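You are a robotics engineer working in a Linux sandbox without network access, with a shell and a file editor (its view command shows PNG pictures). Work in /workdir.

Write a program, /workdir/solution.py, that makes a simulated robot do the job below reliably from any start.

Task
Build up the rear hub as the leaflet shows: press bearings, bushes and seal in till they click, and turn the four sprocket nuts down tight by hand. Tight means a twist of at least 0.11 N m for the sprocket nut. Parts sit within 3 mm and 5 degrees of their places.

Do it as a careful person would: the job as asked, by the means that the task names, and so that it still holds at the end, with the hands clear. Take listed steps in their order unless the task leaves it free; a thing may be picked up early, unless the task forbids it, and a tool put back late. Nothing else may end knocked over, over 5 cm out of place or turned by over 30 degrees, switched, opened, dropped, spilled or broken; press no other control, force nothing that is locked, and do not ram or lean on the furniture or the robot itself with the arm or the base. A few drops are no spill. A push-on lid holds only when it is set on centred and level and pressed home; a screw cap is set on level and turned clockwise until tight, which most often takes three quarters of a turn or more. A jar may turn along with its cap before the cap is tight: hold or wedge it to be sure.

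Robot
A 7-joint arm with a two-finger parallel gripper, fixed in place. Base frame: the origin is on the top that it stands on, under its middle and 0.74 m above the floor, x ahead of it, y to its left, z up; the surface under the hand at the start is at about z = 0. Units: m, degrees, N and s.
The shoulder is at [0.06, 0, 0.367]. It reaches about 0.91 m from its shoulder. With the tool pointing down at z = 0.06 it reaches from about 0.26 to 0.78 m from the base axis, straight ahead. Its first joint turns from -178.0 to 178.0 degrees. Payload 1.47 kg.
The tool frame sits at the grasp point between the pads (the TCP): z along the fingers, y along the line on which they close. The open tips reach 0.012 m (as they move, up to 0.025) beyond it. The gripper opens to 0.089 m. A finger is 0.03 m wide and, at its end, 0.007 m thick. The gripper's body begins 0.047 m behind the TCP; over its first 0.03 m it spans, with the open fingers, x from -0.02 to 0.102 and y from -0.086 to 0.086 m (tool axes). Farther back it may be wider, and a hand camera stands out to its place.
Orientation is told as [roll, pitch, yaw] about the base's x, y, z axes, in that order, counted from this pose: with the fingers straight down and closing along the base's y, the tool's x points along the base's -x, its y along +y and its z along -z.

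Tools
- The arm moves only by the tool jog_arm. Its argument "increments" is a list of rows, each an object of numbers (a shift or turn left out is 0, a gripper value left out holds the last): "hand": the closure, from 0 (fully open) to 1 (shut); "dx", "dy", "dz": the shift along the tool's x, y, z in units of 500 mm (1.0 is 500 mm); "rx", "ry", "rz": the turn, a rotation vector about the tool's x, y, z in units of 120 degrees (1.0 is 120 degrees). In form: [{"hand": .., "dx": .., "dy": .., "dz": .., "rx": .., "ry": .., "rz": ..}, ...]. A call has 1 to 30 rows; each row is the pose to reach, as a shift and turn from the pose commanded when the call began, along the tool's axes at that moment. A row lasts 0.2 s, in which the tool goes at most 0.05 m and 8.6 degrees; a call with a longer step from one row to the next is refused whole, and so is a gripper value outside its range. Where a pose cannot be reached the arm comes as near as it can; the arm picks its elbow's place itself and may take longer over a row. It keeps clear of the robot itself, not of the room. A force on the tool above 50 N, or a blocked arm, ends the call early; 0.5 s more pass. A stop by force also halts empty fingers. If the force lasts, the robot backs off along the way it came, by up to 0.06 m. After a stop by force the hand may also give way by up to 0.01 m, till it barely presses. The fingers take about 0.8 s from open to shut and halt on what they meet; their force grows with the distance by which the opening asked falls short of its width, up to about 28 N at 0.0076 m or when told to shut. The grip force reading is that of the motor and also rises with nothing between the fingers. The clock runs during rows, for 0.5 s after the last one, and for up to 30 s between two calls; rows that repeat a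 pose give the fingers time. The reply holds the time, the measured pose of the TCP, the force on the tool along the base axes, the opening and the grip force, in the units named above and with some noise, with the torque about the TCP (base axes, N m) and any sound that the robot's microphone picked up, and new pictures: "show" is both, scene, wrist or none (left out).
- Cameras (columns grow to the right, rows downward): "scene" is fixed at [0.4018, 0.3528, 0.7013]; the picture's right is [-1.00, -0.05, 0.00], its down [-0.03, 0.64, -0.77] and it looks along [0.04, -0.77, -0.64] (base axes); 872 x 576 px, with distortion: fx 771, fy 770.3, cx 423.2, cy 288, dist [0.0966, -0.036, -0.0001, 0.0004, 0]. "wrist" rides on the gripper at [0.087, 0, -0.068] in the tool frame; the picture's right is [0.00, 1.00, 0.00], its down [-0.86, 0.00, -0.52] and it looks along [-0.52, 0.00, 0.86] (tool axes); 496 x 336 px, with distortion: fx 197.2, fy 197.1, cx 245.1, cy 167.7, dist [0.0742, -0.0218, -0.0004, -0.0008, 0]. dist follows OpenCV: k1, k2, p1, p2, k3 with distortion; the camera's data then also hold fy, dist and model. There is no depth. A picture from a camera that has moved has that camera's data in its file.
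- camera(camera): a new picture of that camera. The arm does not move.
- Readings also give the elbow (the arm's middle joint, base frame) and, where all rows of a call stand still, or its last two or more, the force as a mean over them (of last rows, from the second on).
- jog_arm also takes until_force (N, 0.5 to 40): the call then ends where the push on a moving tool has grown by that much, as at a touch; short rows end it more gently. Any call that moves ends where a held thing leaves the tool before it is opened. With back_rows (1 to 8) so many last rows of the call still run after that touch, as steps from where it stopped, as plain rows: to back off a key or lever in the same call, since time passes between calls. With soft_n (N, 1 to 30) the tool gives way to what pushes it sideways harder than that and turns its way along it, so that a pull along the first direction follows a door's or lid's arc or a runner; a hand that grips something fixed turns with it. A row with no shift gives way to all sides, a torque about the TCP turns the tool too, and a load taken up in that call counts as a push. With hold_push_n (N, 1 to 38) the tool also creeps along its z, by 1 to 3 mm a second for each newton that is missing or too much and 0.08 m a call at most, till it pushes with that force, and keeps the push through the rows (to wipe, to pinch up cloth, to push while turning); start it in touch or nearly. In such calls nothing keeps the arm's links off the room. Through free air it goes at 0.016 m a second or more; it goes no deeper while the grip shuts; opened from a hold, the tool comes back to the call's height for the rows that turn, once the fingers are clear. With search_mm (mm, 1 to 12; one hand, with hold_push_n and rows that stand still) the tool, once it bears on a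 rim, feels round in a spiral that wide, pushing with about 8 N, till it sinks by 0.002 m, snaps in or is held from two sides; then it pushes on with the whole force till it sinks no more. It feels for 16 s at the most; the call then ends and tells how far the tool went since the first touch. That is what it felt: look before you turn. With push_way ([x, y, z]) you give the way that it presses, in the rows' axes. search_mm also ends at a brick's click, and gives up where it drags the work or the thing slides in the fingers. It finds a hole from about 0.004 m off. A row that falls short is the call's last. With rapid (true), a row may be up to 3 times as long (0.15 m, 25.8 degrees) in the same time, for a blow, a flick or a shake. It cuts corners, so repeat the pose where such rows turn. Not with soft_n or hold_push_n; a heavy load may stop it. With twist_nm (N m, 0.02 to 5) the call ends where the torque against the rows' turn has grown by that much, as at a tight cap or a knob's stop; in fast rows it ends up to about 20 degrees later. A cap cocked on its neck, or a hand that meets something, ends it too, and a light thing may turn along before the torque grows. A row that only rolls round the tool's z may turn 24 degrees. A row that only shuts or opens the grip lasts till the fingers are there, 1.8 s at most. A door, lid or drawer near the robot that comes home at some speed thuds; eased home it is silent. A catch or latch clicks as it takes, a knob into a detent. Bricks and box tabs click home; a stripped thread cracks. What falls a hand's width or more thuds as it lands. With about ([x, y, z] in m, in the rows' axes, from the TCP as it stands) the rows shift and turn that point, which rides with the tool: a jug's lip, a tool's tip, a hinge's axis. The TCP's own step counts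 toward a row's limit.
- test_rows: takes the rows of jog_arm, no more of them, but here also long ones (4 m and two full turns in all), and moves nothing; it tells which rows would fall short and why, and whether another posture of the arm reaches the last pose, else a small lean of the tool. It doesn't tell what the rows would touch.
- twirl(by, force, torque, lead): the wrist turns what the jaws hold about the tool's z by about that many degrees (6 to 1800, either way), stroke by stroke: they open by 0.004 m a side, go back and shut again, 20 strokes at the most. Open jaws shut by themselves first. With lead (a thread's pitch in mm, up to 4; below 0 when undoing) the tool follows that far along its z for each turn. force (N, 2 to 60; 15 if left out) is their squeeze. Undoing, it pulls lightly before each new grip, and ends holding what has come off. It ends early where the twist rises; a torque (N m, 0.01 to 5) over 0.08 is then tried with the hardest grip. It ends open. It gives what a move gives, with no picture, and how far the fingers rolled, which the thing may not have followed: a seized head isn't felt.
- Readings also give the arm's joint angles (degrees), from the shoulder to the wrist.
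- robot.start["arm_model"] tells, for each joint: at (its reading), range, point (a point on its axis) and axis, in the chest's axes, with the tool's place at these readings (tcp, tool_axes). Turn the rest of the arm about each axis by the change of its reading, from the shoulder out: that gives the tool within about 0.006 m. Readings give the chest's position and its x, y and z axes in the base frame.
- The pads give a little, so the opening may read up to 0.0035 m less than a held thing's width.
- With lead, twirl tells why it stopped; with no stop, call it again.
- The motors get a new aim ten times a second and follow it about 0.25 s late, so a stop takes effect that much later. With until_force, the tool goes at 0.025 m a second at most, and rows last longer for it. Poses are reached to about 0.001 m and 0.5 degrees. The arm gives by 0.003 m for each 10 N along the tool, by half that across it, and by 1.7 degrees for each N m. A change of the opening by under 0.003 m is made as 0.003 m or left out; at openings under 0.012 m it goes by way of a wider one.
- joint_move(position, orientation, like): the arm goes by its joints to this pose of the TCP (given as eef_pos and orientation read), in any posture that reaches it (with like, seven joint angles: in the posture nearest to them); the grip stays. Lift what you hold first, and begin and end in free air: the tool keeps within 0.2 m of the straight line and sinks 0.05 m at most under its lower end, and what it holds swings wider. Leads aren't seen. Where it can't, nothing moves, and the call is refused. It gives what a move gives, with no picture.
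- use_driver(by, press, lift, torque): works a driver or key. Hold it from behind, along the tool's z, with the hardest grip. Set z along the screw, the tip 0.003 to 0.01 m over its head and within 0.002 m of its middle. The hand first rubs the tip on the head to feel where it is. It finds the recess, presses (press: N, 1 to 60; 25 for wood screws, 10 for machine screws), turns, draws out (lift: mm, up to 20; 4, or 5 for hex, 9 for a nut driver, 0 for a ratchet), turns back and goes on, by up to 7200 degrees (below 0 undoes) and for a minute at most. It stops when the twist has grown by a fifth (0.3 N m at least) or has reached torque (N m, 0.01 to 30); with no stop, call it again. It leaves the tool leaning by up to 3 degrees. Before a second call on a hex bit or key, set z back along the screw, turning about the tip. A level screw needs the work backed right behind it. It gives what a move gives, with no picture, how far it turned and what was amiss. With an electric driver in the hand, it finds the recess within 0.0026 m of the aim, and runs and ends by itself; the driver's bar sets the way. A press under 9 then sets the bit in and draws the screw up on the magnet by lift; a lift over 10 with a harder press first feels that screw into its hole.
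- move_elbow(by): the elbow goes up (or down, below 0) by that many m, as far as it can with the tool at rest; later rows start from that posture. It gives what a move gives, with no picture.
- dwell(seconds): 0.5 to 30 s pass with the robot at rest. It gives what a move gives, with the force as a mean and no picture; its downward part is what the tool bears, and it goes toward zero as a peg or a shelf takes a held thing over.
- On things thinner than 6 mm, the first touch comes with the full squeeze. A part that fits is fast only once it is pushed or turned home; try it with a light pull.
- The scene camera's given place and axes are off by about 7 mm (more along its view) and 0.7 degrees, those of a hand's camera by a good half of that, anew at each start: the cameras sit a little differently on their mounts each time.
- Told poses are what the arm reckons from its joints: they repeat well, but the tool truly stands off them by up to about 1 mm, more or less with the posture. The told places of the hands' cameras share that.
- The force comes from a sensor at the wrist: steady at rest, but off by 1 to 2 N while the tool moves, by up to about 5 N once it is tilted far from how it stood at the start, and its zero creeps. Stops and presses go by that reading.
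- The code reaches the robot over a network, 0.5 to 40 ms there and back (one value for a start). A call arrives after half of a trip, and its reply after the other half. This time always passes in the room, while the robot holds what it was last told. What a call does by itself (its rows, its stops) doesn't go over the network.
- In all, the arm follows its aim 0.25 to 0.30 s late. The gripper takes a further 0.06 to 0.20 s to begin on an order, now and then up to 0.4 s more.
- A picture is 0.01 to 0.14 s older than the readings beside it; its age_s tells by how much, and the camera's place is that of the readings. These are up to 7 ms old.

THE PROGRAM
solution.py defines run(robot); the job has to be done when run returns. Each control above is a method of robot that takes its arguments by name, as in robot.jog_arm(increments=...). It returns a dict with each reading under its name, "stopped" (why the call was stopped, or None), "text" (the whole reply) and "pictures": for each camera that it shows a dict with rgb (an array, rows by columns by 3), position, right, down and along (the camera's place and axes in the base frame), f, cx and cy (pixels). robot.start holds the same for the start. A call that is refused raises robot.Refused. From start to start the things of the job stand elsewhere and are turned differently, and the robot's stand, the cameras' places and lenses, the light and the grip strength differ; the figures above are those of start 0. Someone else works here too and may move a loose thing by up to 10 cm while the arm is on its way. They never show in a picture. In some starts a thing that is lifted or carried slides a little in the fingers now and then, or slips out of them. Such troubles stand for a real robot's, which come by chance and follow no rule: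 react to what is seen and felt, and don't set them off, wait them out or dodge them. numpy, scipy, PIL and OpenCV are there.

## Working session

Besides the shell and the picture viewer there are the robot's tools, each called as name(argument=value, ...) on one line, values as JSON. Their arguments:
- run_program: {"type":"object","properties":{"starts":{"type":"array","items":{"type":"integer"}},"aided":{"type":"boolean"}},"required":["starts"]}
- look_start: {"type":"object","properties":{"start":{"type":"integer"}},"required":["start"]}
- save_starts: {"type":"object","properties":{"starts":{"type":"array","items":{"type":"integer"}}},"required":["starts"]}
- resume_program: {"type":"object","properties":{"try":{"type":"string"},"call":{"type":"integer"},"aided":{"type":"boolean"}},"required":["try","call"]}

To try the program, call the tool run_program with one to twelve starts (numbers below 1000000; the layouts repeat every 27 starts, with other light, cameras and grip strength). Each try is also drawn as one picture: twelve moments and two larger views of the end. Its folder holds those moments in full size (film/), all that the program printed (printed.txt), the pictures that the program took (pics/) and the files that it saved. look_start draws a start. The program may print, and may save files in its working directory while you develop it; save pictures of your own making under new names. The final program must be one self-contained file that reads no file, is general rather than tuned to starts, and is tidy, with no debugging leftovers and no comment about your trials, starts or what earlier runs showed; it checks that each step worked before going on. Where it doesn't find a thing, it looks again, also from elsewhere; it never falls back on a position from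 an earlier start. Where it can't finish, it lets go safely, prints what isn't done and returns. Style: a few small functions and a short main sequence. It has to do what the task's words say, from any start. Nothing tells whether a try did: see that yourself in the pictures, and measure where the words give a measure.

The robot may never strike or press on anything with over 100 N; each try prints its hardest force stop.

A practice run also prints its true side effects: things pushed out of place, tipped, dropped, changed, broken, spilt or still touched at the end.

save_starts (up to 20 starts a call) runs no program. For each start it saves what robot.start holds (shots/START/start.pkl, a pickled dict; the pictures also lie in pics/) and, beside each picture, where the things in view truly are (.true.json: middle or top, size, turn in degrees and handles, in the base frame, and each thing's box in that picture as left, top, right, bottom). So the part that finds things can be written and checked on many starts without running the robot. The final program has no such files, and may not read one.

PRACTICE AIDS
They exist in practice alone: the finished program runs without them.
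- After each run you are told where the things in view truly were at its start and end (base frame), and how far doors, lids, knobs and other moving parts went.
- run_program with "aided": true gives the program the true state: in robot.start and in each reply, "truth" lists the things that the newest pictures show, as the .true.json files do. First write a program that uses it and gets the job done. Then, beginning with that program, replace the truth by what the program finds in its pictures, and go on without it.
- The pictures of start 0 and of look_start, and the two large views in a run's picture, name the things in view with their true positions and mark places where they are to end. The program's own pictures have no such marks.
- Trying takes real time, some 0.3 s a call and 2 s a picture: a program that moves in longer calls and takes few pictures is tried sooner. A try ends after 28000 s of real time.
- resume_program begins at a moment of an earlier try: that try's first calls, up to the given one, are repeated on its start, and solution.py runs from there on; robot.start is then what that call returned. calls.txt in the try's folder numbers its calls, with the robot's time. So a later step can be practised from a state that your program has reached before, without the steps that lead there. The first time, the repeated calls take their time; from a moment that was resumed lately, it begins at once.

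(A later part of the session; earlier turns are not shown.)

run_program(starts=[124,125,126,127,128,129,130,131,132,133,134,135], aided=false)

```text
start 124: the program ran to its end; ended at 1376 s after 460 calls; force stops 0; side effects: none; picture: runs/038_start124/film.png
truly, at the start (base frame, m): rear hub middle [0.515, -0.261, 0.056], turned -138.0 degrees; dark spacer tube middle [0.222, -0.301, 0.043], turned -92.0 degrees; sprocket carrier middle [0.63, -0.378, 0.043], turned -44.0 degrees; short axle collar middle [0.33, -0.328, 0.03], turned 143.0 degrees; gold chain sprocket middle [0.299, -0.095, 0.035], turned -44.0 degrees; orange wheel bearing middle [0.475, -0.402, 0.024], turned -44.0 degrees; rubber drive bush middle [0.406, -0.431, 0.028], turned -44.0 degrees; rubber drive bush middle [0.412, -0.493, 0.028], turned 38.0 degrees; rubber drive bush middle [0.493, -0.514, 0.028], turned -44.0 degrees; rubber drive bush middle [0.54, -0.628, 0.012], turned -163.0 degrees; blue carrier bearing middle [0.529, -0.454, 0.025], turned -44.0 degrees; brown dust seal middle [0.602, -0.497, 0.022], turned -148.0 degrees; sprocket nut middle [0.188, -0.153, 0.024], turned 47.0 degrees; sprocket nut middle [0.185, -0.256, 0.024], turned -138.0 degrees; sprocket nut middle [0.225, -0.239, 0.024], turned 128.0 degrees; sprocket nut middle [0.278, -0.348, 0.024], turned -158.0 degrees
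truly, at the end (base frame, m): rear hub middle [0.515, -0.261, 0.056], turned -138.0 degrees; sprocket carrier middle [0.515, -0.261, 0.104], turned -48.0 degrees; short axle collar middle [0.515, -0.261, 0.124], turned 164.0 degrees; gold chain sprocket middle [0.515, -0.261, 0.112], turned -138.0 degrees; blue carrier bearing middle [0.515, -0.261, 0.105], turned -31.0 degrees; brown dust seal middle [0.515, -0.261, 0.116], turned -133.0 degrees; sprocket nut middle [0.567, -0.264, 0.121], turned 41.0 degrees; sprocket nut middle [0.512, -0.313, 0.121], turned -125.0 degrees; sprocket nut middle [0.463, -0.259, 0.121], turned 136.0 degrees; sprocket nut middle [0.518, -0.21, 0.121], turned -136.0 degrees; hub parts board middle [0.42, -0.28, 0.016], turned -44.0 degrees; hub leaflet middle [0.686, -0.08, 0.133], turned -32.0 degrees
The hub is built.

start 125: the program ran to its end; ended at 1589 s after 621 calls; force stops 0; side effects: none; picture: runs/038_start125/film.png
truly, at the start (base frame, m): rear hub middle [0.393, -0.314, 0.056], turned -45.0 degrees; dark spacer tube middle [0.439, -0.583, 0.043], turned -178.0 degrees; sprocket carrier middle [0.566, -0.452, 0.043], turned -45.0 degrees; short axle collar middle [0.31, -0.523, 0.03], turned 48.0 degrees; gold chain sprocket middle [0.241, -0.162, 0.035], turned -45.0 degrees; orange wheel bearing middle [0.411, -0.473, 0.024], turned -45.0 degrees; rubber drive bush middle [0.346, -0.465, 0.028], turned -81.0 degrees; rubber drive bush middle [0.368, -0.528, 0.028], turned 127.0 degrees; rubber drive bush middle [0.392, -0.606, 0.028], turned -104.0 degrees; rubber drive bush middle [0.513, -0.67, 0.01], turned 35.0 degrees; blue carrier bearing middle [0.464, -0.526, 0.025],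 turned -45.0 degrees; brown dust seal middle [0.547, -0.592, 0.022], turned -78.0 degrees; sprocket nut middle [0.052, -0.28, 0.009], turned -84.0 degrees; sprocket nut middle [0.167, -0.307, 0.024], turned 21.0 degrees; sprocket nut middle [0.115, -0.381, 0.006], turned -108.0 degrees; sprocket nut middle [0.205, -0.355, 0.024], turned -45.0 degrees
truly, at the end (base frame, m): rear hub middle [0.393, -0.314, 0.056], turned -45.0 degrees; sprocket carrier middle [0.393, -0.314, 0.104], turned -46.0 degrees; short axle collar middle [0.393, -0.314, 0.124], turned 69.0 degrees; gold chain sprocket middle [0.393, -0.314, 0.112], turned -136.0 degrees; blue carrier bearing middle [0.393, -0.314, 0.105], turned -38.0 degrees; brown dust seal middle [0.393, -0.314, 0.116], turned -69.0 degrees; sprocket nut middle [0.445, -0.315, 0.121], turned -150.0 degrees; sprocket nut middle [0.341, -0.314, 0.121], turned 29.0 degrees; sprocket nut middle [0.392, -0.366, 0.121], turned -125.0 degrees; sprocket nut middle [0.394, -0.262, 0.121], turned -26.0 degrees; hub parts board middle [0.358, -0.349, 0.016], turned -45.0 degrees; hub leaflet middle [0.592, -0.133, 0.133], turned -54.0 degrees
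Trying again: the fingers missed the drive bush
Trying again: the fingers cannot get at the part
Trying again: the fingers cannot get at the part
Trying again: the fingers cannot get at the part
Trying again: the fingers cannot get at the part
Trying again: the fingers cannot get at the part
Trying again: the fingers cannot get at the part
The hub is built.

start 126: the program ran to its end; ended at 1367 s after 817 calls; force stops 0; side effects: none; picture: runs/038_start126/film.png
truly, at the start (base frame, m): rear hub middle [0.432, -0.335, 0.056], turned -43.0 degrees; dark spacer tube middle [0.228, -0.403, 0.043], turned -156.0 degrees; sprocket carrier middle [0.61, -0.467, 0.043], turned -43.0 degrees; short axle collar middle [0.143, -0.401, 0.014], turned -42.0 degrees; gold chain sprocket middle [0.275, -0.189, 0.035], turned -43.0 degrees; orange wheel bearing middle [0.396, -0.459, 0.024], turned 50.0 degrees; rubber drive bush middle [0.3, -0.525, 0.01], turned -112.0 degrees; rubber drive bush middle [0.354, -0.542, 0.028], turned -138.0 degrees; rubber drive bush middle [0.474, -0.583, 0.028], turned -62.0 degrees; rubber drive bush middle [0.544, -0.679, 0.028], turned -57.0 degrees; blue carrier bearing middle [0.51, -0.545, 0.025], turned -43.0 degrees; brown dust seal middle [0.596, -0.636, 0.019], turned -170.0 degrees; sprocket nut middle [0.12, -0.266, 0.024], turned -43.0 degrees; sprocket nut middle [0.164, -0.327, 0.024], turned 33.0 degrees; sprocket nut middle [0.204, -0.344, 0.024], turned -43.0 degrees; sprocket nut middle [0.256, -0.45, 0.024], turned 115.0 degrees
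truly, at the end (base frame, m): rear hub middle [0.432, -0.335, 0.056], turned -43.0 degrees; sprocket carrier middle [0.432, -0.335, 0.104], turned -43.0 degrees; short axle collar middle [0.143, -0.401, 0.014], turned -42.0 degrees; gold chain sprocket middle [0.432, -0.335, 0.112], turned -133.0 degrees; orange wheel bearing middle [0.432, -0.335, 0.087], turned 79.0 degrees; blue carrier bearing middle [0.432, -0.335, 0.105], turned -36.0 degrees; brown dust seal middle [0.432, -0.335, 0.116], turned -86.0 degrees; sprocket nut middle [0.121, -0.266, 0.024], turned -43.0 degrees; sprocket nut middle [0.164, -0.327, 0.024], turned 33.0 degrees; sprocket nut middle [0.485, -0.334, 0.131], turned -12.0 degrees; sprocket nut middle [0.484, -0.334, 0.121], turned 122.0 degrees; hub parts board middle [0.398, -0.372, 0.016], turned -43.0 degrees; hub leaflet middle [0.635, -0.171, 0.133], turned -49.0 degrees
Trying again: the fingers missed the drive bush
Trying again: the fingers missed the dust seal
Trying again: a sprocket nut is not tight
Trying again: a sprocket nut is not tight
Trying again: a sprocket nut is not tight
Trying again: a sprocket nut is not tight
Trying again: a sprocket nut is not tight
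Trying again: a sprocket nut is not tight
Trying again: a sprocket nut is not tight
Trying again: a sprocket nut is not tight
Stopped: too many mishaps.
Not done: sprocket nut, sprocket nut, sprocket nut, sprocket nut, axle collar

start 127: the program ran to its end; ended at 1443 s after 496 calls; force stops 0; side effects: none; picture: runs/038_start127/film.png
truly, at the start (base frame, m): rear hub middle [0.464, -0.243, 0.056], turned -45.0 degrees; dark spacer tube middle [0.297, -0.301, 0.043], turned 130.0 degrees; sprocket carrier middle [0.637, -0.381, 0.043], turned -45.0 degrees; short axle collar middle [0.158, -0.273, 0.014], turned -45.0 degrees; gold chain sprocket middle [0.312, -0.091, 0.035], turned -45.0 degrees; orange wheel bearing middle [0.482, -0.402, 0.024], turned -45.0 degrees; rubber drive bush middle [0.43, -0.382, 0.028], turned -24.0 degrees; rubber drive bush middle [0.438, -0.503, 0.028], turned 81.0 degrees; rubber drive bush middle [0.497, -0.514, 0.028], turned -45.0 degrees; rubber drive bush middle [0.597, -0.59, 0.01], turned -176.0 degrees; blue carrier bearing middle [0.535, -0.455, 0.025], turned -45.0 degrees; brown dust seal middle [0.59, -0.511, 0.022], turned -45.0 degrees; sprocket nut middle [0.209, -0.156, 0.024], turned 109.0 degrees; sprocket nut middle [0.195, -0.204, 0.024], turned -45.0 degrees; sprocket nut middle [0.233, -0.267, 0.024], turned -25.0 degrees; sprocket nut middle [0.245, -0.315, 0.024], turned 24.0 degrees
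truly, at the end (base frame, m): rear hub middle [0.464, -0.243, 0.056], turned -45.0 degrees; sprocket carrier middle [0.464, -0.243, 0.104], turned -45.0 degrees; short axle collar middle [0.463, -0.243, 0.124], turned 138.0 degrees; gold chain sprocket middle [0.464, -0.243, 0.112], turned -134.0 degrees; blue carrier bearing middle [0.464, -0.243, 0.105], turned -33.0 degrees; brown dust seal middle [0.464, -0.243, 0.116], turned -30.0 degrees; sprocket nut middle [0.516, -0.243, 0.121], turned 105.0 degrees; sprocket nut middle [0.464, -0.295, 0.121], turned -36.0 degrees; sprocket nut middle [0.412, -0.243, 0.121], turned -19.0 degrees; sprocket nut middle [0.464, -0.191, 0.121], turned 42.0 degrees; hub parts board middle [0.429, -0.279, 0.016], turned -45.0 degrees; hub leaflet middle [0.671, -0.094, 0.133], turned -51.0 degrees
Trying again: the fingers missed the blue bearing
Trying again: the part slipped in the fingers
The hub is built.

start 128: the program ran to its end; ended at 1447 s after 515 calls; force stops 0; side effects: none; picture: runs/038_start128/film.png
truly, at the start (base frame, m): rear hub middle [0.483, 0.087, 0.056], turned -86.0 degrees; dark spacer tube middle [0.567, -0.027, 0.043], turned -20.0 degrees; sprocket carrier middle [0.72, 0.081, 0.043], turned 0.0 degrees; short axle collar middle [0.668, -0.179, 0.014], turned 2.0 degrees; gold chain sprocket middle [0.285, 0.056, 0.035], turned 0.0 degrees; orange wheel bearing middle [0.625, -0.044, 0.024], turned 0.0 degrees; rubber drive bush middle [0.515, -0.139, 0.028], turned 75.0 degrees; rubber drive bush middle [0.568, -0.088, 0.028], turned 32.0 degrees; rubber drive bush middle [0.715, -0.112, 0.028], turned 0.0 degrees; rubber drive bush middle [0.759, -0.193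, 0.01], turned 178.0 degrees; blue carrier bearing middle [0.7, -0.044, 0.025], turned 0.0 degrees; brown dust seal middle [0.796, -0.024, 0.022], turned -167.0 degrees; sprocket nut middle [0.225, -0.106, 0.024], turned 0.0 degrees; sprocket nut middle [0.339, -0.11, 0.024], turned -34.0 degrees; sprocket nut middle [0.365, -0.163, 0.009], turned -176.0 degrees; sprocket nut middle [0.377, -0.105, 0.024], turned 94.0 degrees
truly, at the end (base frame, m): rear hub middle [0.483, 0.087, 0.056], turned -86.0 degrees; sprocket carrier middle [0.483, 0.086, 0.104], turned 3.0 degrees; short axle collar middle [0.483, 0.087, 0.124], turned 118.0 degrees; gold chain sprocket middle [0.483, 0.086, 0.112], turned -87.0 degrees; blue carrier bearing middle [0.483, 0.086, 0.105], turned 11.0 degrees; brown dust seal middle [0.483, 0.086, 0.116], turned -150.0 degrees; sprocket nut middle [0.448, 0.048, 0.121], turned 23.0 degrees; sprocket nut middle [0.444, 0.121, 0.121], turned -19.0 degrees; sprocket nut middle [0.522, 0.052, 0.121], turned 174.0 degrees; sprocket nut middle [0.518, 0.125, 0.121], turned 110.0 degrees; hub parts board middle [0.5, 0.006, 0.016], turned 0.0 degrees; hub leaflet middle [0.544, 0.329, 0.133], turned 11.0 degrees
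Trying again: the part slipped in the fingers
The hub is built.

start 129: the program ran to its end; ended at 1650 s after 797 calls; force stops 0; side effects: none; picture: runs/038_start129/film.png
truly, at the start (base frame, m): rear hub middle [0.525, -0.147, 0.056], turned -95.0 degrees; dark spacer tube middle [0.423, 0.023, 0.043], turned -62.0 degrees; sprocket carrier middle [0.332, -0.127, 0.043], turned 179.0 degrees; short axle collar middle [0.704, 0.031, 0.03], turned 104.0 degrees; gold chain sprocket middle [0.768, -0.113, 0.035], turned 179.0 degrees; orange wheel bearing middle [0.47, -0.02, 0.024], turned -180.0 degrees; rubber drive bush middle [0.471, 0.048, 0.028], turned 37.0 degrees; rubber drive bush middle [0.406, 0.1, 0.028], turned 27.0 degrees; rubber drive bush middle [0.354, 0.076, 0.028], turned -145.0 degrees; rubber drive bush middle [0.251, 0.077, 0.028], turned -123.0 degrees; blue carrier bearing middle [0.356, -0.003, 0.025], turned 179.0 degrees; brown dust seal middle [0.243, -0.01, 0.022], turned -86.0 degrees; sprocket nut middle [0.832, 0.047, 0.024], turned 179.0 degrees; sprocket nut middle [0.778, 0.067, 0.024], turned -77.0 degrees; sprocket nut middle [0.693, 0.105, 0.009], turned -2.0 degrees; sprocket nut middle [0.631, 0.076, 0.024], turned -79.0 degrees
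truly, at the end (base frame, m): rear hub middle [0.512, -0.167, 0.056], turned -124.0 degrees; dark spacer tube middle [0.511, -0.167, 0.055], turned -111.0 degrees; sprocket carrier middle [0.512, -0.167, 0.104], turned 146.0 degrees; short axle collar middle [0.705, 0.03, 0.03], turned 104.0 degrees; gold chain sprocket middle [0.512, -0.168, 0.113], turned -124.0 degrees; orange wheel bearing middle [0.512, -0.167, 0.087], turned 152.0 degrees; blue carrier bearing middle [0.512, -0.167, 0.106], turned 134.0 degrees; brown dust seal middle [0.512, -0.167, 0.117], turned -126.0 degrees; sprocket nut middle [0.461, -0.177, 0.121], turned 80.0 degrees; sprocket nut middle [0.502, -0.116, 0.122], turned -146.0 degrees; sprocket nut middle [0.461, -0.177, 0.132], turned 69.0 degrees; sprocket nut middle [0.563, -0.158, 0.122], turned -134.0 degrees; hub parts board middle [0.555, -0.058, 0.016], turned 179.0 degrees; hub leaflet middle [0.502, -0.378, 0.133], turned 173.0 degrees
Trying again: the part slipped in the fingers
Trying again: the sprocket nut does not go in
Trying again: a sprocket nut is not tight
Trying again: the part slipped in the fingers
Trying again: a sprocket nut is not tight
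Trying again: a sprocket nut is not tight
Trying again: no sprocket nut is in sight
Trying again: no sprocket nut is in sight
Trying again: no sprocket nut is in sight
Stopped: too many mishaps.
Not done: sprocket nut, sprocket nut, axle collar

start 130: the program ran to its end; ended at 1387 s after 463 calls; force stops 0; side effects: none; picture: runs/038_start130/film.png
truly, at the start (base frame, m): rear hub middle [0.429, -0.233, 0.056], turned -57.0 degrees; dark spacer tube middle [0.305, -0.374, 0.043], turned -46.0 degrees; sprocket carrier middle [0.612, -0.393, 0.043], turned -44.0 degrees; short axle collar middle [0.189, -0.301, 0.03], turned 162.0 degrees; gold chain sprocket middle [0.283, -0.107, 0.035], turned -44.0 degrees; orange wheel bearing middle [0.456, -0.417, 0.024], turned -44.0 degrees; rubber drive bush middle [0.394, -0.392, 0.028], turned 102.0 degrees; rubber drive bush middle [0.375, -0.51, 0.01], turned 38.0 degrees; rubber drive bush middle [0.374, -0.568, 0.012], turned -88.0 degrees; rubber drive bush middle [0.506, -0.569, 0.028], turned -168.0 degrees; blue carrier bearing middle [0.51, -0.469, 0.025], turned -44.0 degrees; brown dust seal middle [0.624, -0.559, 0.004], turned 176.0 degrees; sprocket nut middle [0.127, -0.181, 0.024], turned -44.0 degrees; sprocket nut middle [0.171, -0.233, 0.024], turned 108.0 degrees; sprocket nut middle [0.209, -0.261, 0.024], turned -44.0 degrees; sprocket nut middle [0.249, -0.301, 0.024], turned -44.0 degrees
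truly, at the end (base frame, m): rear hub middle [0.429, -0.233, 0.056], turned -57.0 degrees; sprocket carrier middle [0.429, -0.233, 0.104], turned -57.0 degrees; short axle collar middle [0.429, -0.233, 0.124], turned -165.0 degrees; gold chain sprocket middle [0.428, -0.233, 0.112], turned -147.0 degrees; blue carrier bearing middle [0.429, -0.233, 0.105], turned -33.0 degrees; brown dust seal middle [0.429, -0.233, 0.116], turned -167.0 degrees; sprocket nut middle [0.479, -0.244, 0.121], turned -19.0 degrees; sprocket nut middle [0.418, -0.284, 0.121], turned 121.0 degrees; sprocket nut middle [0.378, -0.222, 0.121], turned -19.0 degrees; sprocket nut middle [0.439, -0.182, 0.121], turned -36.0 degrees; hub parts board middle [0.402, -0.293, 0.016], turned -44.0 degrees; hub leaflet middle [0.633, -0.101, 0.133], turned -41.0 degrees
The hub is built.

start 131: the program ran to its end; ended at 1489 s after 528 calls; force stops 0; side effects: none; picture: runs/038_start131/film.png
truly, at the start (base frame, m): rear hub middle [0.476, 0.104, 0.056], turned -30.0 degrees; dark spacer tube middle [0.552, -0.112, 0.043], turned 127.0 degrees; sprocket carrier middle [0.703, 0.087, 0.043], turned 0.0 degrees; short axle collar middle [0.628, -0.183, 0.014], turned 179.0 degrees; gold chain sprocket middle [0.268, 0.06, 0.035], turned 0.0 degrees; orange wheel bearing middle [0.609, -0.039, 0.024], turned 0.0 degrees; rubber drive bush middle [0.594, -0.088, 0.028], turned 105.0 degrees; rubber drive bush middle [0.639, -0.106, 0.028], turned 0.0 degrees; rubber drive bush middle [0.699, -0.106, 0.028], turned 0.0 degrees; rubber drive bush middle [0.848, -0.09, 0.01], turned 145.0 degrees; blue carrier bearing middle [0.684, -0.038, 0.025], turned 0.0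 degrees; brown dust seal middle [0.864, -0.029, 0.004], turned 124.0 degrees; sprocket nut middle [0.209, -0.103, 0.024], turned 0.0 degrees; sprocket nut middle [0.308, -0.178, 0.006], turned 34.0 degrees; sprocket nut middle [0.323, -0.102, 0.024], turned 0.0 degrees; sprocket nut middle [0.376, -0.13, 0.024], turned -100.0 degrees
truly, at the end (base frame, m): rear hub middle [0.476, 0.104, 0.056], turned -30.0 degrees; sprocket carrier middle [0.476, 0.104, 0.104], turned -31.0 degrees; short axle collar middle [0.477, 0.103, 0.124], turned -151.0 degrees; gold chain sprocket middle [0.476, 0.104, 0.112], turned -121.0 degrees; blue carrier bearing middle [0.476, 0.104, 0.105], turned 20.0 degrees; brown dust seal middle [0.476, 0.104, 0.116], turned 142.0 degrees; sprocket nut middle [0.426, 0.091, 0.121], turned 26.0 degrees; sprocket nut middle [0.489, 0.053, 0.121], turned 25.0 degrees; sprocket nut middle [0.463, 0.154, 0.121], turned 26.0 degrees; sprocket nut middle [0.527, 0.116, 0.121], turned -93.0 degrees; hub parts board middle [0.484, 0.011, 0.016], turned 0.0 degrees; hub leaflet middle [0.5, 0.325, 0.133], turned 0.0 degrees
Trying again: the fingers missed the orange bearing
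Trying again: the part slipped in the fingers
The hub is built.

start 132: the program ran to its end; ended at 1535 s after 548 calls; force stops 0; side effects: none; picture: runs/038_start132/film.png
truly, at the start (base frame, m): rear hub middle [0.432, -0.303, 0.056], turned 48.0 degrees; dark spacer tube middle [0.238, -0.439, 0.043], turned -67.0 degrees; sprocket carrier middle [0.551, -0.451, 0.043], turned -45.0 degrees; short axle collar middle [0.318, -0.447, 0.03], turned 132.0 degrees; gold chain sprocket middle [0.227, -0.159, 0.035], turned -45.0 degrees; orange wheel bearing middle [0.396, -0.471, 0.024], turned -45.0 degrees; rubber drive bush middle [0.275, -0.492, 0.028], turned -109.0 degrees; rubber drive bush middle [0.341, -0.571, 0.028], turned 8.0 degrees; rubber drive bush middle [0.38, -0.646, 0.012], turned -48.0 degrees; rubber drive bush middle [0.453, -0.626, 0.028], turned -45.0 degrees; blue carrier bearing middle [0.449, -0.524, 0.025], turned -45.0 degrees; brown dust seal middle [0.546, -0.64, 0.004], turned 97.0 degrees; sprocket nut middle [0.07, -0.231, 0.024], turned -45.0 degrees; sprocket nut middle [0.065, -0.335, 0.006], turned 106.0 degrees; sprocket nut middle [0.094, -0.371, 0.006], turned 155.0 degrees; sprocket nut middle [0.18, -0.393, 0.024], turned -137.0 degrees
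truly, at the end (base frame, m): rear hub middle [0.432, -0.303, 0.056], turned 48.0 degrees; sprocket carrier middle [0.432, -0.303, 0.104], turned -42.0 degrees; short axle collar middle [0.432, -0.303, 0.124], turned 153.0 degrees; gold chain sprocket middle [0.432, -0.303, 0.112], turned -132.0 degrees; blue carrier bearing middle [0.432, -0.303, 0.105], turned -32.0 degrees; brown dust seal middle [0.432, -0.303, 0.116], turned 114.0 degrees; sprocket nut middle [0.429, -0.251, 0.121], turned -25.0 degrees; sprocket nut middle [0.435, -0.355, 0.121], turned 31.0 degrees; sprocket nut middle [0.38, -0.306, 0.121], turned -59.0 degrees; sprocket nut middle [0.484, -0.3, 0.121], turned -119.0 degrees; hub parts board middle [0.343, -0.347, 0.016], turned -45.0 degrees; hub leaflet middle [0.599, -0.133, 0.133], turned -34.0 degrees
The hub is built.

start 133: the program ran to its end; ended at 469 s after 359 calls; force stops 0; side effects: none; picture: runs/038_start133/film.png
truly, at the start (base frame, m): rear hub middle [0.292, 0.4, 0.056], turned 47.0 degrees; dark spacer tube middle [0.477, 0.314, 0.043], turned -147.0 degrees; sprocket carrier middle [0.425, 0.577, 0.043], turned 47.0 degrees; short axle collar middle [0.437, 0.227, 0.012], turned 3.0 degrees; gold chain sprocket middle [0.144, 0.244, 0.035], turned 47.0 degrees; orange wheel bearing middle [0.45, 0.422, 0.024], turned 47.0 degrees; rubber drive bush middle [0.436, 0.364, 0.028], turned 95.0 degrees; rubber drive bush middle [0.524, 0.373, 0.028], turned -118.0 degrees; rubber drive bush middle [0.593, 0.393, 0.01], turned 52.0 degrees; rubber drive bush middle [0.67, 0.538, 0.01], turned -135.0 degrees; blue carrier bearing middle [0.502, 0.476, 0.025], turned 47.0 degrees;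 brown dust seal middle [0.557, 0.559, 0.022], turned -135.0 degrees; sprocket nut middle [0.221, 0.089, 0.024], turned 47.0 degrees; sprocket nut middle [0.29, 0.135, 0.024], turned -9.0 degrees; sprocket nut middle [0.329, 0.166, 0.024], turned -164.0 degrees; sprocket nut middle [0.37, 0.206, 0.024], turned -56.0 degrees
truly, at the end (base frame, m): rear hub middle [0.292, 0.4, 0.056], turned 47.0 degrees; dark spacer tube middle [0.292, 0.401, 0.055], turned -128.0 degrees; sprocket carrier middle [0.425, 0.577, 0.043], turned 47.0 degrees; short axle collar middle [0.437, 0.227, 0.012], turned 3.0 degrees; gold chain sprocket middle [0.144, 0.244, 0.035], turned 47.0 degrees; orange wheel bearing middle [0.424, 0.475, 0.024], turned 47.0 degrees; rubber drive bush middle [0.436, 0.364, 0.028], turned 95.0 degrees; rubber drive bush middle [0.524, 0.373, 0.028], turned -118.0 degrees; rubber drive bush middle [0.593, 0.393, 0.01], turned 52.0 degrees; rubber drive bush middle [0.67, 0.538, 0.01], turned -135.0 degrees; blue carrier bearing middle [0.502, 0.476, 0.025], turned 47.0 degrees; brown dust seal middle [0.557, 0.559, 0.022], turned -135.0 degrees; sprocket nut middle [0.221, 0.089, 0.024], turned 47.0 degrees; sprocket nut middle [0.29, 0.135, 0.024], turned -9.0 degrees; sprocket nut middle [0.329, 0.166, 0.024], turned -164.0 degrees; sprocket nut middle [0.37, 0.206, 0.024], turned -56.0 degrees
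Trying again: the orange bearing is not where it was
Trying again: no orange bearing is in sight
Trying again: no orange bearing is in sight
Trying again: no orange bearing is in sight
Trying again: no orange bearing is in sight
Trying again: no orange bearing is in sight
Trying again: no orange bearing is in sight
Trying again: no orange bearing is in sight
Stopped: too many mishaps.
Not done: orange bearing, drive bush, drive bush, drive bush, drive bush, carrier, blue bearing, dust seal, sprocket, sprocket nut, sprocket nut, sprocket nut, sprocket nut, axle collar

start 134: the program ran to its end; ended at 1569 s after 578 calls; force stops 0; side effects: none; picture: runs/038_start134/film.png
truly, at the start (base frame, m): rear hub middle [0.593, 0.036, 0.056], turned -176.0 degrees; dark spacer tube middle [0.442, -0.147, 0.043], turned 107.0 degrees; sprocket carrier middle [0.762, 0.035, 0.043], turned 0.0 degrees; short axle collar middle [0.387, -0.163, 0.03], turned -81.0 degrees; gold chain sprocket middle [0.327, 0.011, 0.035], turned 0.0 degrees; orange wheel bearing middle [0.635, -0.087, 0.024], turned 148.0 degrees; rubber drive bush middle [0.623, -0.196, 0.028], turned -88.0 degrees; rubber drive bush middle [0.696, -0.157, 0.028], turned 0.0 degrees; rubber drive bush middle [0.756, -0.19, 0.028], turned -127.0 degrees; rubber drive bush middle [0.858, -0.186, 0.028], turned 22.0 degrees; blue carrier bearing middle [0.741, -0.09, 0.025], turned 0.0 degrees; brown dust seal middle [0.842, -0.09, 0.022], turned -51.0 degrees; sprocket nut middle [0.266, -0.151, 0.024], turned 0.0 degrees; sprocket nut middle [0.339, -0.227, 0.006], turned 146.0 degrees; sprocket nut middle [0.398, -0.209, 0.006], turned -119.0 degrees; sprocket nut middle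 [0.446, -0.213, 0.006], turned -147.0 degrees
truly, at the end (base frame, m): rear hub middle [0.592, 0.035, 0.056], turned -175.0 degrees; sprocket carrier middle [0.592, 0.035, 0.104], turned 4.0 degrees; short axle collar middle [0.592, 0.036, 0.124], turned -45.0 degrees; gold chain sprocket middle [0.593, 0.034, 0.112], turned -86.0 degrees; blue carrier bearing middle [0.592, 0.035, 0.105], turned 10.0 degrees; brown dust seal middle [0.592, 0.035, 0.116], turned -43.0 degrees; sprocket nut middle [0.558, -0.004, 0.121], turned 16.0 degrees; sprocket nut middle [0.631, 0.001, 0.121], turned 107.0 degrees; sprocket nut middle [0.553, 0.069, 0.121], turned -44.0 degrees; sprocket nut middle [0.626, 0.074, 0.121], turned -72.0 degrees; hub parts board middle [0.542, -0.039, 0.016], turned 0.0 degrees; hub leaflet middle [0.499, 0.278, 0.133], turned 4.0 degrees
Trying again: the spacer tube is not where it was
Trying again: the spacer tube is not where it was
Trying again: the spacer tube is not where it was
The hub is built.

start 135: the program ran to its end; ended at 1472 s after 522 calls; force stops 0; side effects: none; picture: runs/038_start135/film.png
truly, at the start (base frame, m): rear hub middle [0.275, -0.494, 0.056], turned -112.0 degrees; dark spacer tube middle [0.454, -0.332, 0.043], turned 173.0 degrees; sprocket carrier middle [0.132, -0.341, 0.043], turned 137.0 degrees; short axle collar middle [0.577, -0.412, 0.012], turned 92.0 degrees; gold chain sprocket middle [0.468, -0.618, 0.035], turned 137.0 degrees; orange wheel bearing middle [0.287, -0.314, 0.024], turned 137.0 degrees; rubber drive bush middle [0.36, -0.327, 0.028], turned -84.0 degrees; rubber drive bush middle [0.311, -0.244, 0.028], turned 137.0 degrees; rubber drive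 bush middle [0.364, -0.157, 0.012], turned 127.0 degrees; rubber drive bush middle [0.251, -0.133, 0.028], turned 62.0 degrees; blue carrier bearing middle [0.232, -0.263, 0.025], turned 137.0 degrees; brown dust seal middle [0.14, -0.169, 0.015], turned 94.0 degrees; sprocket nut middle [0.623, -0.54, 0.024], turned 137.0 degrees; sprocket nut middle [0.595, -0.474, 0.024], turned -40.0 degrees; sprocket nut middle [0.539, -0.463, 0.024], turned 137.0 degrees; sprocket nut middle [0.502, -0.447, 0.024], turned 94.0 degrees
truly, at the end (base frame, m): rear hub middle [0.275, -0.494, 0.056], turned -113.0 degrees; sprocket carrier middle [0.275, -0.494, 0.104], turned 158.0 degrees; short axle collar middle [0.275, -0.494, 0.124], turned -23.0 degrees; gold chain sprocket middle [0.275, -0.494, 0.112], turned 158.0 degrees; blue carrier bearing middle [0.275, -0.494, 0.105], turned 128.0 degrees; brown dust seal middle [0.275, -0.494, 0.116], turned 76.0 degrees; sprocket nut middle [0.295, -0.542, 0.121], turned 96.0 degrees; sprocket nut middle [0.227, -0.514, 0.121], turned -83.0 degrees; sprocket nut middle [0.255, -0.446, 0.121], turned 98.0 degrees; sprocket nut middle [0.323, -0.474, 0.121], turned 68.0 degrees; hub parts board middle [0.345, -0.436, 0.016], turned 137.0 degrees; hub leaflet middle [0.124, -0.655, 0.133], turned 135.0 degrees
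Trying again: the fingers missed the drive bush
Trying again: the part slipped in the fingers
The hub is built.
```

View /workdir/runs/038_start126/film.png

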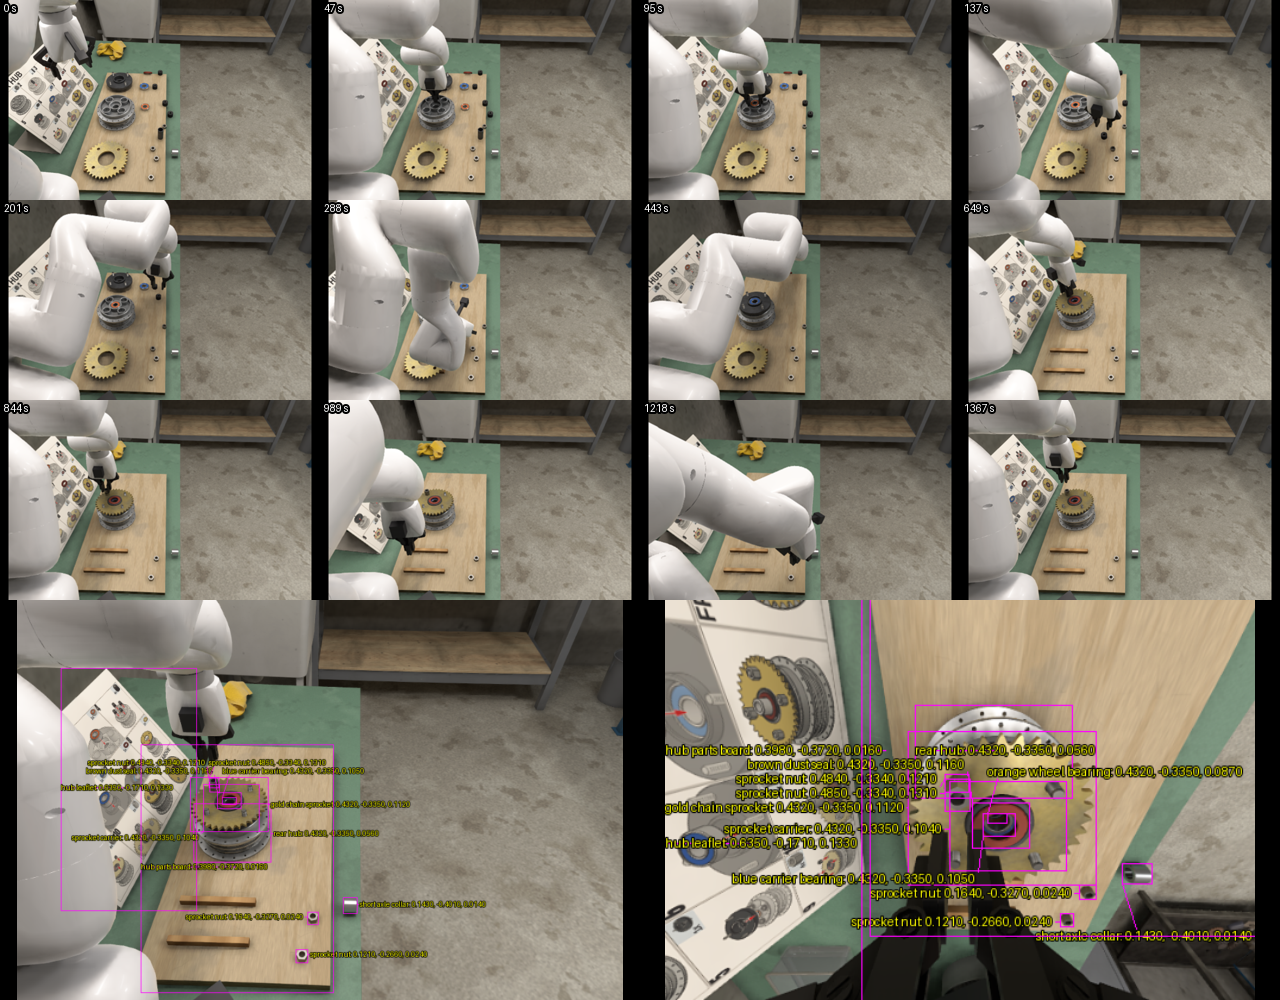

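```bash
cd /workdir; ls runs/038_start126 runs/038_start126/pics | head -30; head -c 1500 runs/038_start126/calls.txt; echo; grep -n twirl runs/038_start126/calls.txt | head -20 | cut -c1-260
```

```text
runs/038_start126:
calls.txt
film
film.png
pics
printed.txt
solution.py

runs/038_start126/pics:
000_scene.json
000_scene.png
000_wrist.json
000_wrist.png
004_wrist.json
004_wrist.png
006_wrist.json
006_wrist.png
009_wrist.json
009_wrist.png
011_wrist.json
011_wrist.png
013_wrist.json
013_wrist.png
016_wrist.json
016_wrist.png
018_wrist.json
018_wrist.png
020_wrist.json
020_wrist.png
022_wrist.json
1 2.1 s jog_arm
2 5.8 s joint_move
3 5.8 s camera
4 10.1 s joint_move
5 10.2 s camera
6 15.2 s joint_move
7 15.2 s camera
8 18.2 s joint_move
9 18.2 s camera
10 19.7 s joint_move
11 19.7 s camera
12 21.1 s joint_move
13 21.2 s camera
14 22.5 s joint_move
15 22.5 s camera
16 24.1 s joint_move
17 24.1 s camera
18 25.9 s joint_move
19 25.9 s camera
20 29.3 s joint_move
21 29.3 s camera
22 32.4 s joint_move
23 32.4 s camera
24 40.4 s joint_move
25 40.4 s camera
26 41.2 s jog_arm
27 42.2 s jog_arm
28 43.3 s jog_arm
29 46.6 s jog_arm
30 47.4 s jog_arm
31 49.7 s jog_arm
32 50.5 s joint_move
33 52.6 s joint_move
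34 54.2 s joint_move
35 54.2 s camera
36 57.7 s jog_arm
37 59.0 s jog_arm
38 60.6 s jog_arm
39 61.7 s joint_move
40 63.0 s joint_move
41 63.8 s joint_move
42 63.8 s camera
43 64.8 s jog_arm
44 66.6 s jog_arm
45 69.7 s jog_arm
46 72.8 s jog_arm
47 73.9 s jog_arm
48 74.7 s jog_arm
49 76.9 s jog_arm
50 77.7 s joint_move
51 78.8 s joint_move
52 79.8 s joint_move
53 79.8 s camera
54 83.1 s jog_arm
55 84.5 s jog_arm
56 86.0 s jog_arm
57 87.0 s joint_move
58 88.2 s joint_move
59 88.2 s camera
60 89.2 s jog_arm
61 91.1 s jog_arm
62 94.5 s jog_arm
63 95.9 s jog_arm
64 103.4 s jog_arm
65 104.6 s jog_arm
66 105.3 s jog_arm
67 106.9 s jog_arm
68 107.6 s jog_arm
69 110.8 s jog_arm
70 113.3 s jog_arm
71 114.0 s jog_arm
72 116.6 s jog_arm
73 117.5 s joint_move
74 119.4 s joint_move
75 120.3 s joint_move
76 120.3 s camera
77 123.7 s jog_arm
78 125.1 s jog_arm
79 126.6 s jog_arm
80 127.5 s jo
361:361 649.2 s twirl
364:364 701.0 s twirl
367:367 758.7 s twirl
438:438 867.0 s twirl
500:500 950.0 s twirl
562:562 1032.7 s twirl
624:624 1114.1 s twirl
686:686 1199.1 s twirl
748:748 1278.2 s twirl
810:810 1359.9 s twirl
```

```bash
cd /workdir; sed -n 352,376p runs/038_start126/calls.txt | tr '\n' ';'; echo; echo; sed -n 430,446p runs/038_start126/calls.txt | tr '\n' ';'; echo; echo; grep -n twirl runs/038_start129/calls.txt | tr '\n' ';'; echo; echo;  grep twirl runs/038_start124/calls.txt | tr '\n' ';'; echo; grep -E "twirl" runs/035_start100/log.txt | head -4 | cut -c1-420; grep -h -E "^ *[0-9.]+ touch" runs/035_start10[0-4]/log.txt | awk '{print $1,$4}' | tr '\n' ';'
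```

```text
352 582.4 s joint_move;353 583.7 s joint_move;354 583.7 s camera;355 585.0 s jog_arm;356 586.8 s jog_arm;357 589.4 s jog_arm;358 596.5 s jog_arm;359 597.6 s jog_arm;360 599.2 s jog_arm;361 649.2 s twirl;362 650.1 s jog_arm;363 650.9 s jog_arm;364 701.0 s twirl;365 702.0 s jog_arm;366 702.7 s jog_arm;367 758.7 s twirl;368 759.5 s jog_arm;369 760.8 s jog_arm;370 762.5 s jog_arm;371 765.5 s jog_arm;372 766.3 s jog_arm;373 767.4 s jog_arm;374 769.0 s joint_move;375 770.5 s joint_move;376 772.1 s joint_move;

430 839.8 s joint_move;431 839.8 s camera;432 842.0 s jog_arm;433 843.7 s jog_arm;434 846.3 s jog_arm;435 852.8 s jog_arm;436 853.9 s jog_arm;437 855.7 s jog_arm;438 867.0 s twirl;439 867.9 s jog_arm;440 869.2 s jog_arm;441 870.0 s jog_arm;442 871.4 s jog_arm;443 872.2 s jog_arm;444 873.3 s jog_arm;445 874.6 s joint_move;446 877.0 s joint_move;

319:319 576.2 s twirl;322:322 626.7 s twirl;325:325 674.8 s twirl;328:328 687.7 s twirl;364:364 798.7 s twirl;367:367 849.4 s twirl;370:370 897.9 s twirl;373:373 911.1 s twirl;435:435 1071.3 s twirl;438:438 1123.0 s twirl;441:441 1180.9 s twirl;566:566 1361.4 s twirl;650:650 1480.4 s twirl;

316 572.9 s twirl;319 623.9 s twirl;322 673.1 s twirl;325 686.3 s twirl;348 774.1 s twirl;351 826.4 s twirl;354 883.4 s twirl;357 896.6 s twirl;380 997.6 s twirl;383 1048.8 s twirl;386 1096.9 s twirl;389 1110.1 s twirl;422 1212.8 s twirl;425 1264.3 s twirl;428 1320.5 s twirl;431 1333.8 s twirl;
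 578.8 twirl 0.1194 [-0.1  0.4] [-0.7, -0.1, -0.3] force: [-0.7, -0.1, -0.3] | fingers rolled: 760.0 | strokes: 6
 629.5 twirl 0.1197 [-0.3  0.1] [0.0, -0.1, -0.3] force: [0.0, -0.1, -0.3] | fingers rolled: 760.0 | strokes: 6
 677.7 twirl 0.119 [0.4 0.3] [-0.7, -0.4, 0.1] force: [-0.7, -0.4, 0.1] | fingers rolled: 600.0 | strokes: 6 | stopped: the twist at the wrist rose to the torque asked for
 691.0 twirl 0.1206 [0.4 0.3] [-0.5, -0.2, -0.2] force: [-0.5, -0.2, -0.2] | fingers rolled: 1.0 | strokes: 2 | stopped: the twist at the wrist rose to the torque asked for
45.1 -0.4751;103.5 1.2;137.4 1.0;172.6 1.2;239.0 1.2;296.2 1.1;337.2 -0.2;347.2 -0.1;384.8 1.3;456.6 1.4893;496.6 -0.2;505.4 -0.1;700.8 0.2514;899.1 0.6514;1111.0 0.7514;1353.6 0.1514;1421.5 -0.1;45.2 -0.7751;105.0 1.2;140.2 1.4;193.2 1.6;225.9 1.5;340.5 1.3;378.6 -0.1;388.2 0.3;431.4 1.4;491.6 5.9861;509.9 1.7956;548.1 -0.2;557.0 0.2;759.7 0.3595;977.6 1.9595;1228.5 1.0595;1642.2 0.2595;1704.9 -0.2;45.1 -0.2751;104.9 1.4;141.3 1.5;181.0 1.6;220.6 1.5;287.2 1.5;326.9 -0.1;337.4 0.3;373.5 1.6;435.4 1.8861;474.5 0.2;483.4 0.2;689.7 0.3595;912.4 0.7595;1141.6 0.7595;1375.0 0.7595;1455.4 0.3;45.3 -0.0751;111.5 1.5;147.0 1.5;198.6 1.4;252.9 1.5;319.7 1.5;359.5 0.1;369.2 0.0;404.5 1.7;467.5 1.8833;507.8 0.1;516.7 0.1;720.4 1.0595;924.0 0.3595;1123.1 0.9721;1340.0 0.3595;1372.4 0.1;44.8 0.2249;131.2 1.2;167.4 0.8;203.1 1.1;238.5 1.1;294.1 1.2;334.4 0.0;344.3 -0.2;379.6 1.3;445.0 1.3905;489.0 0.0;497.9 -0.1;699.9 0.0595;905.0 0.1595;1130.9 0.0595;1404.8 0.8595;1466.8 0.0;
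```

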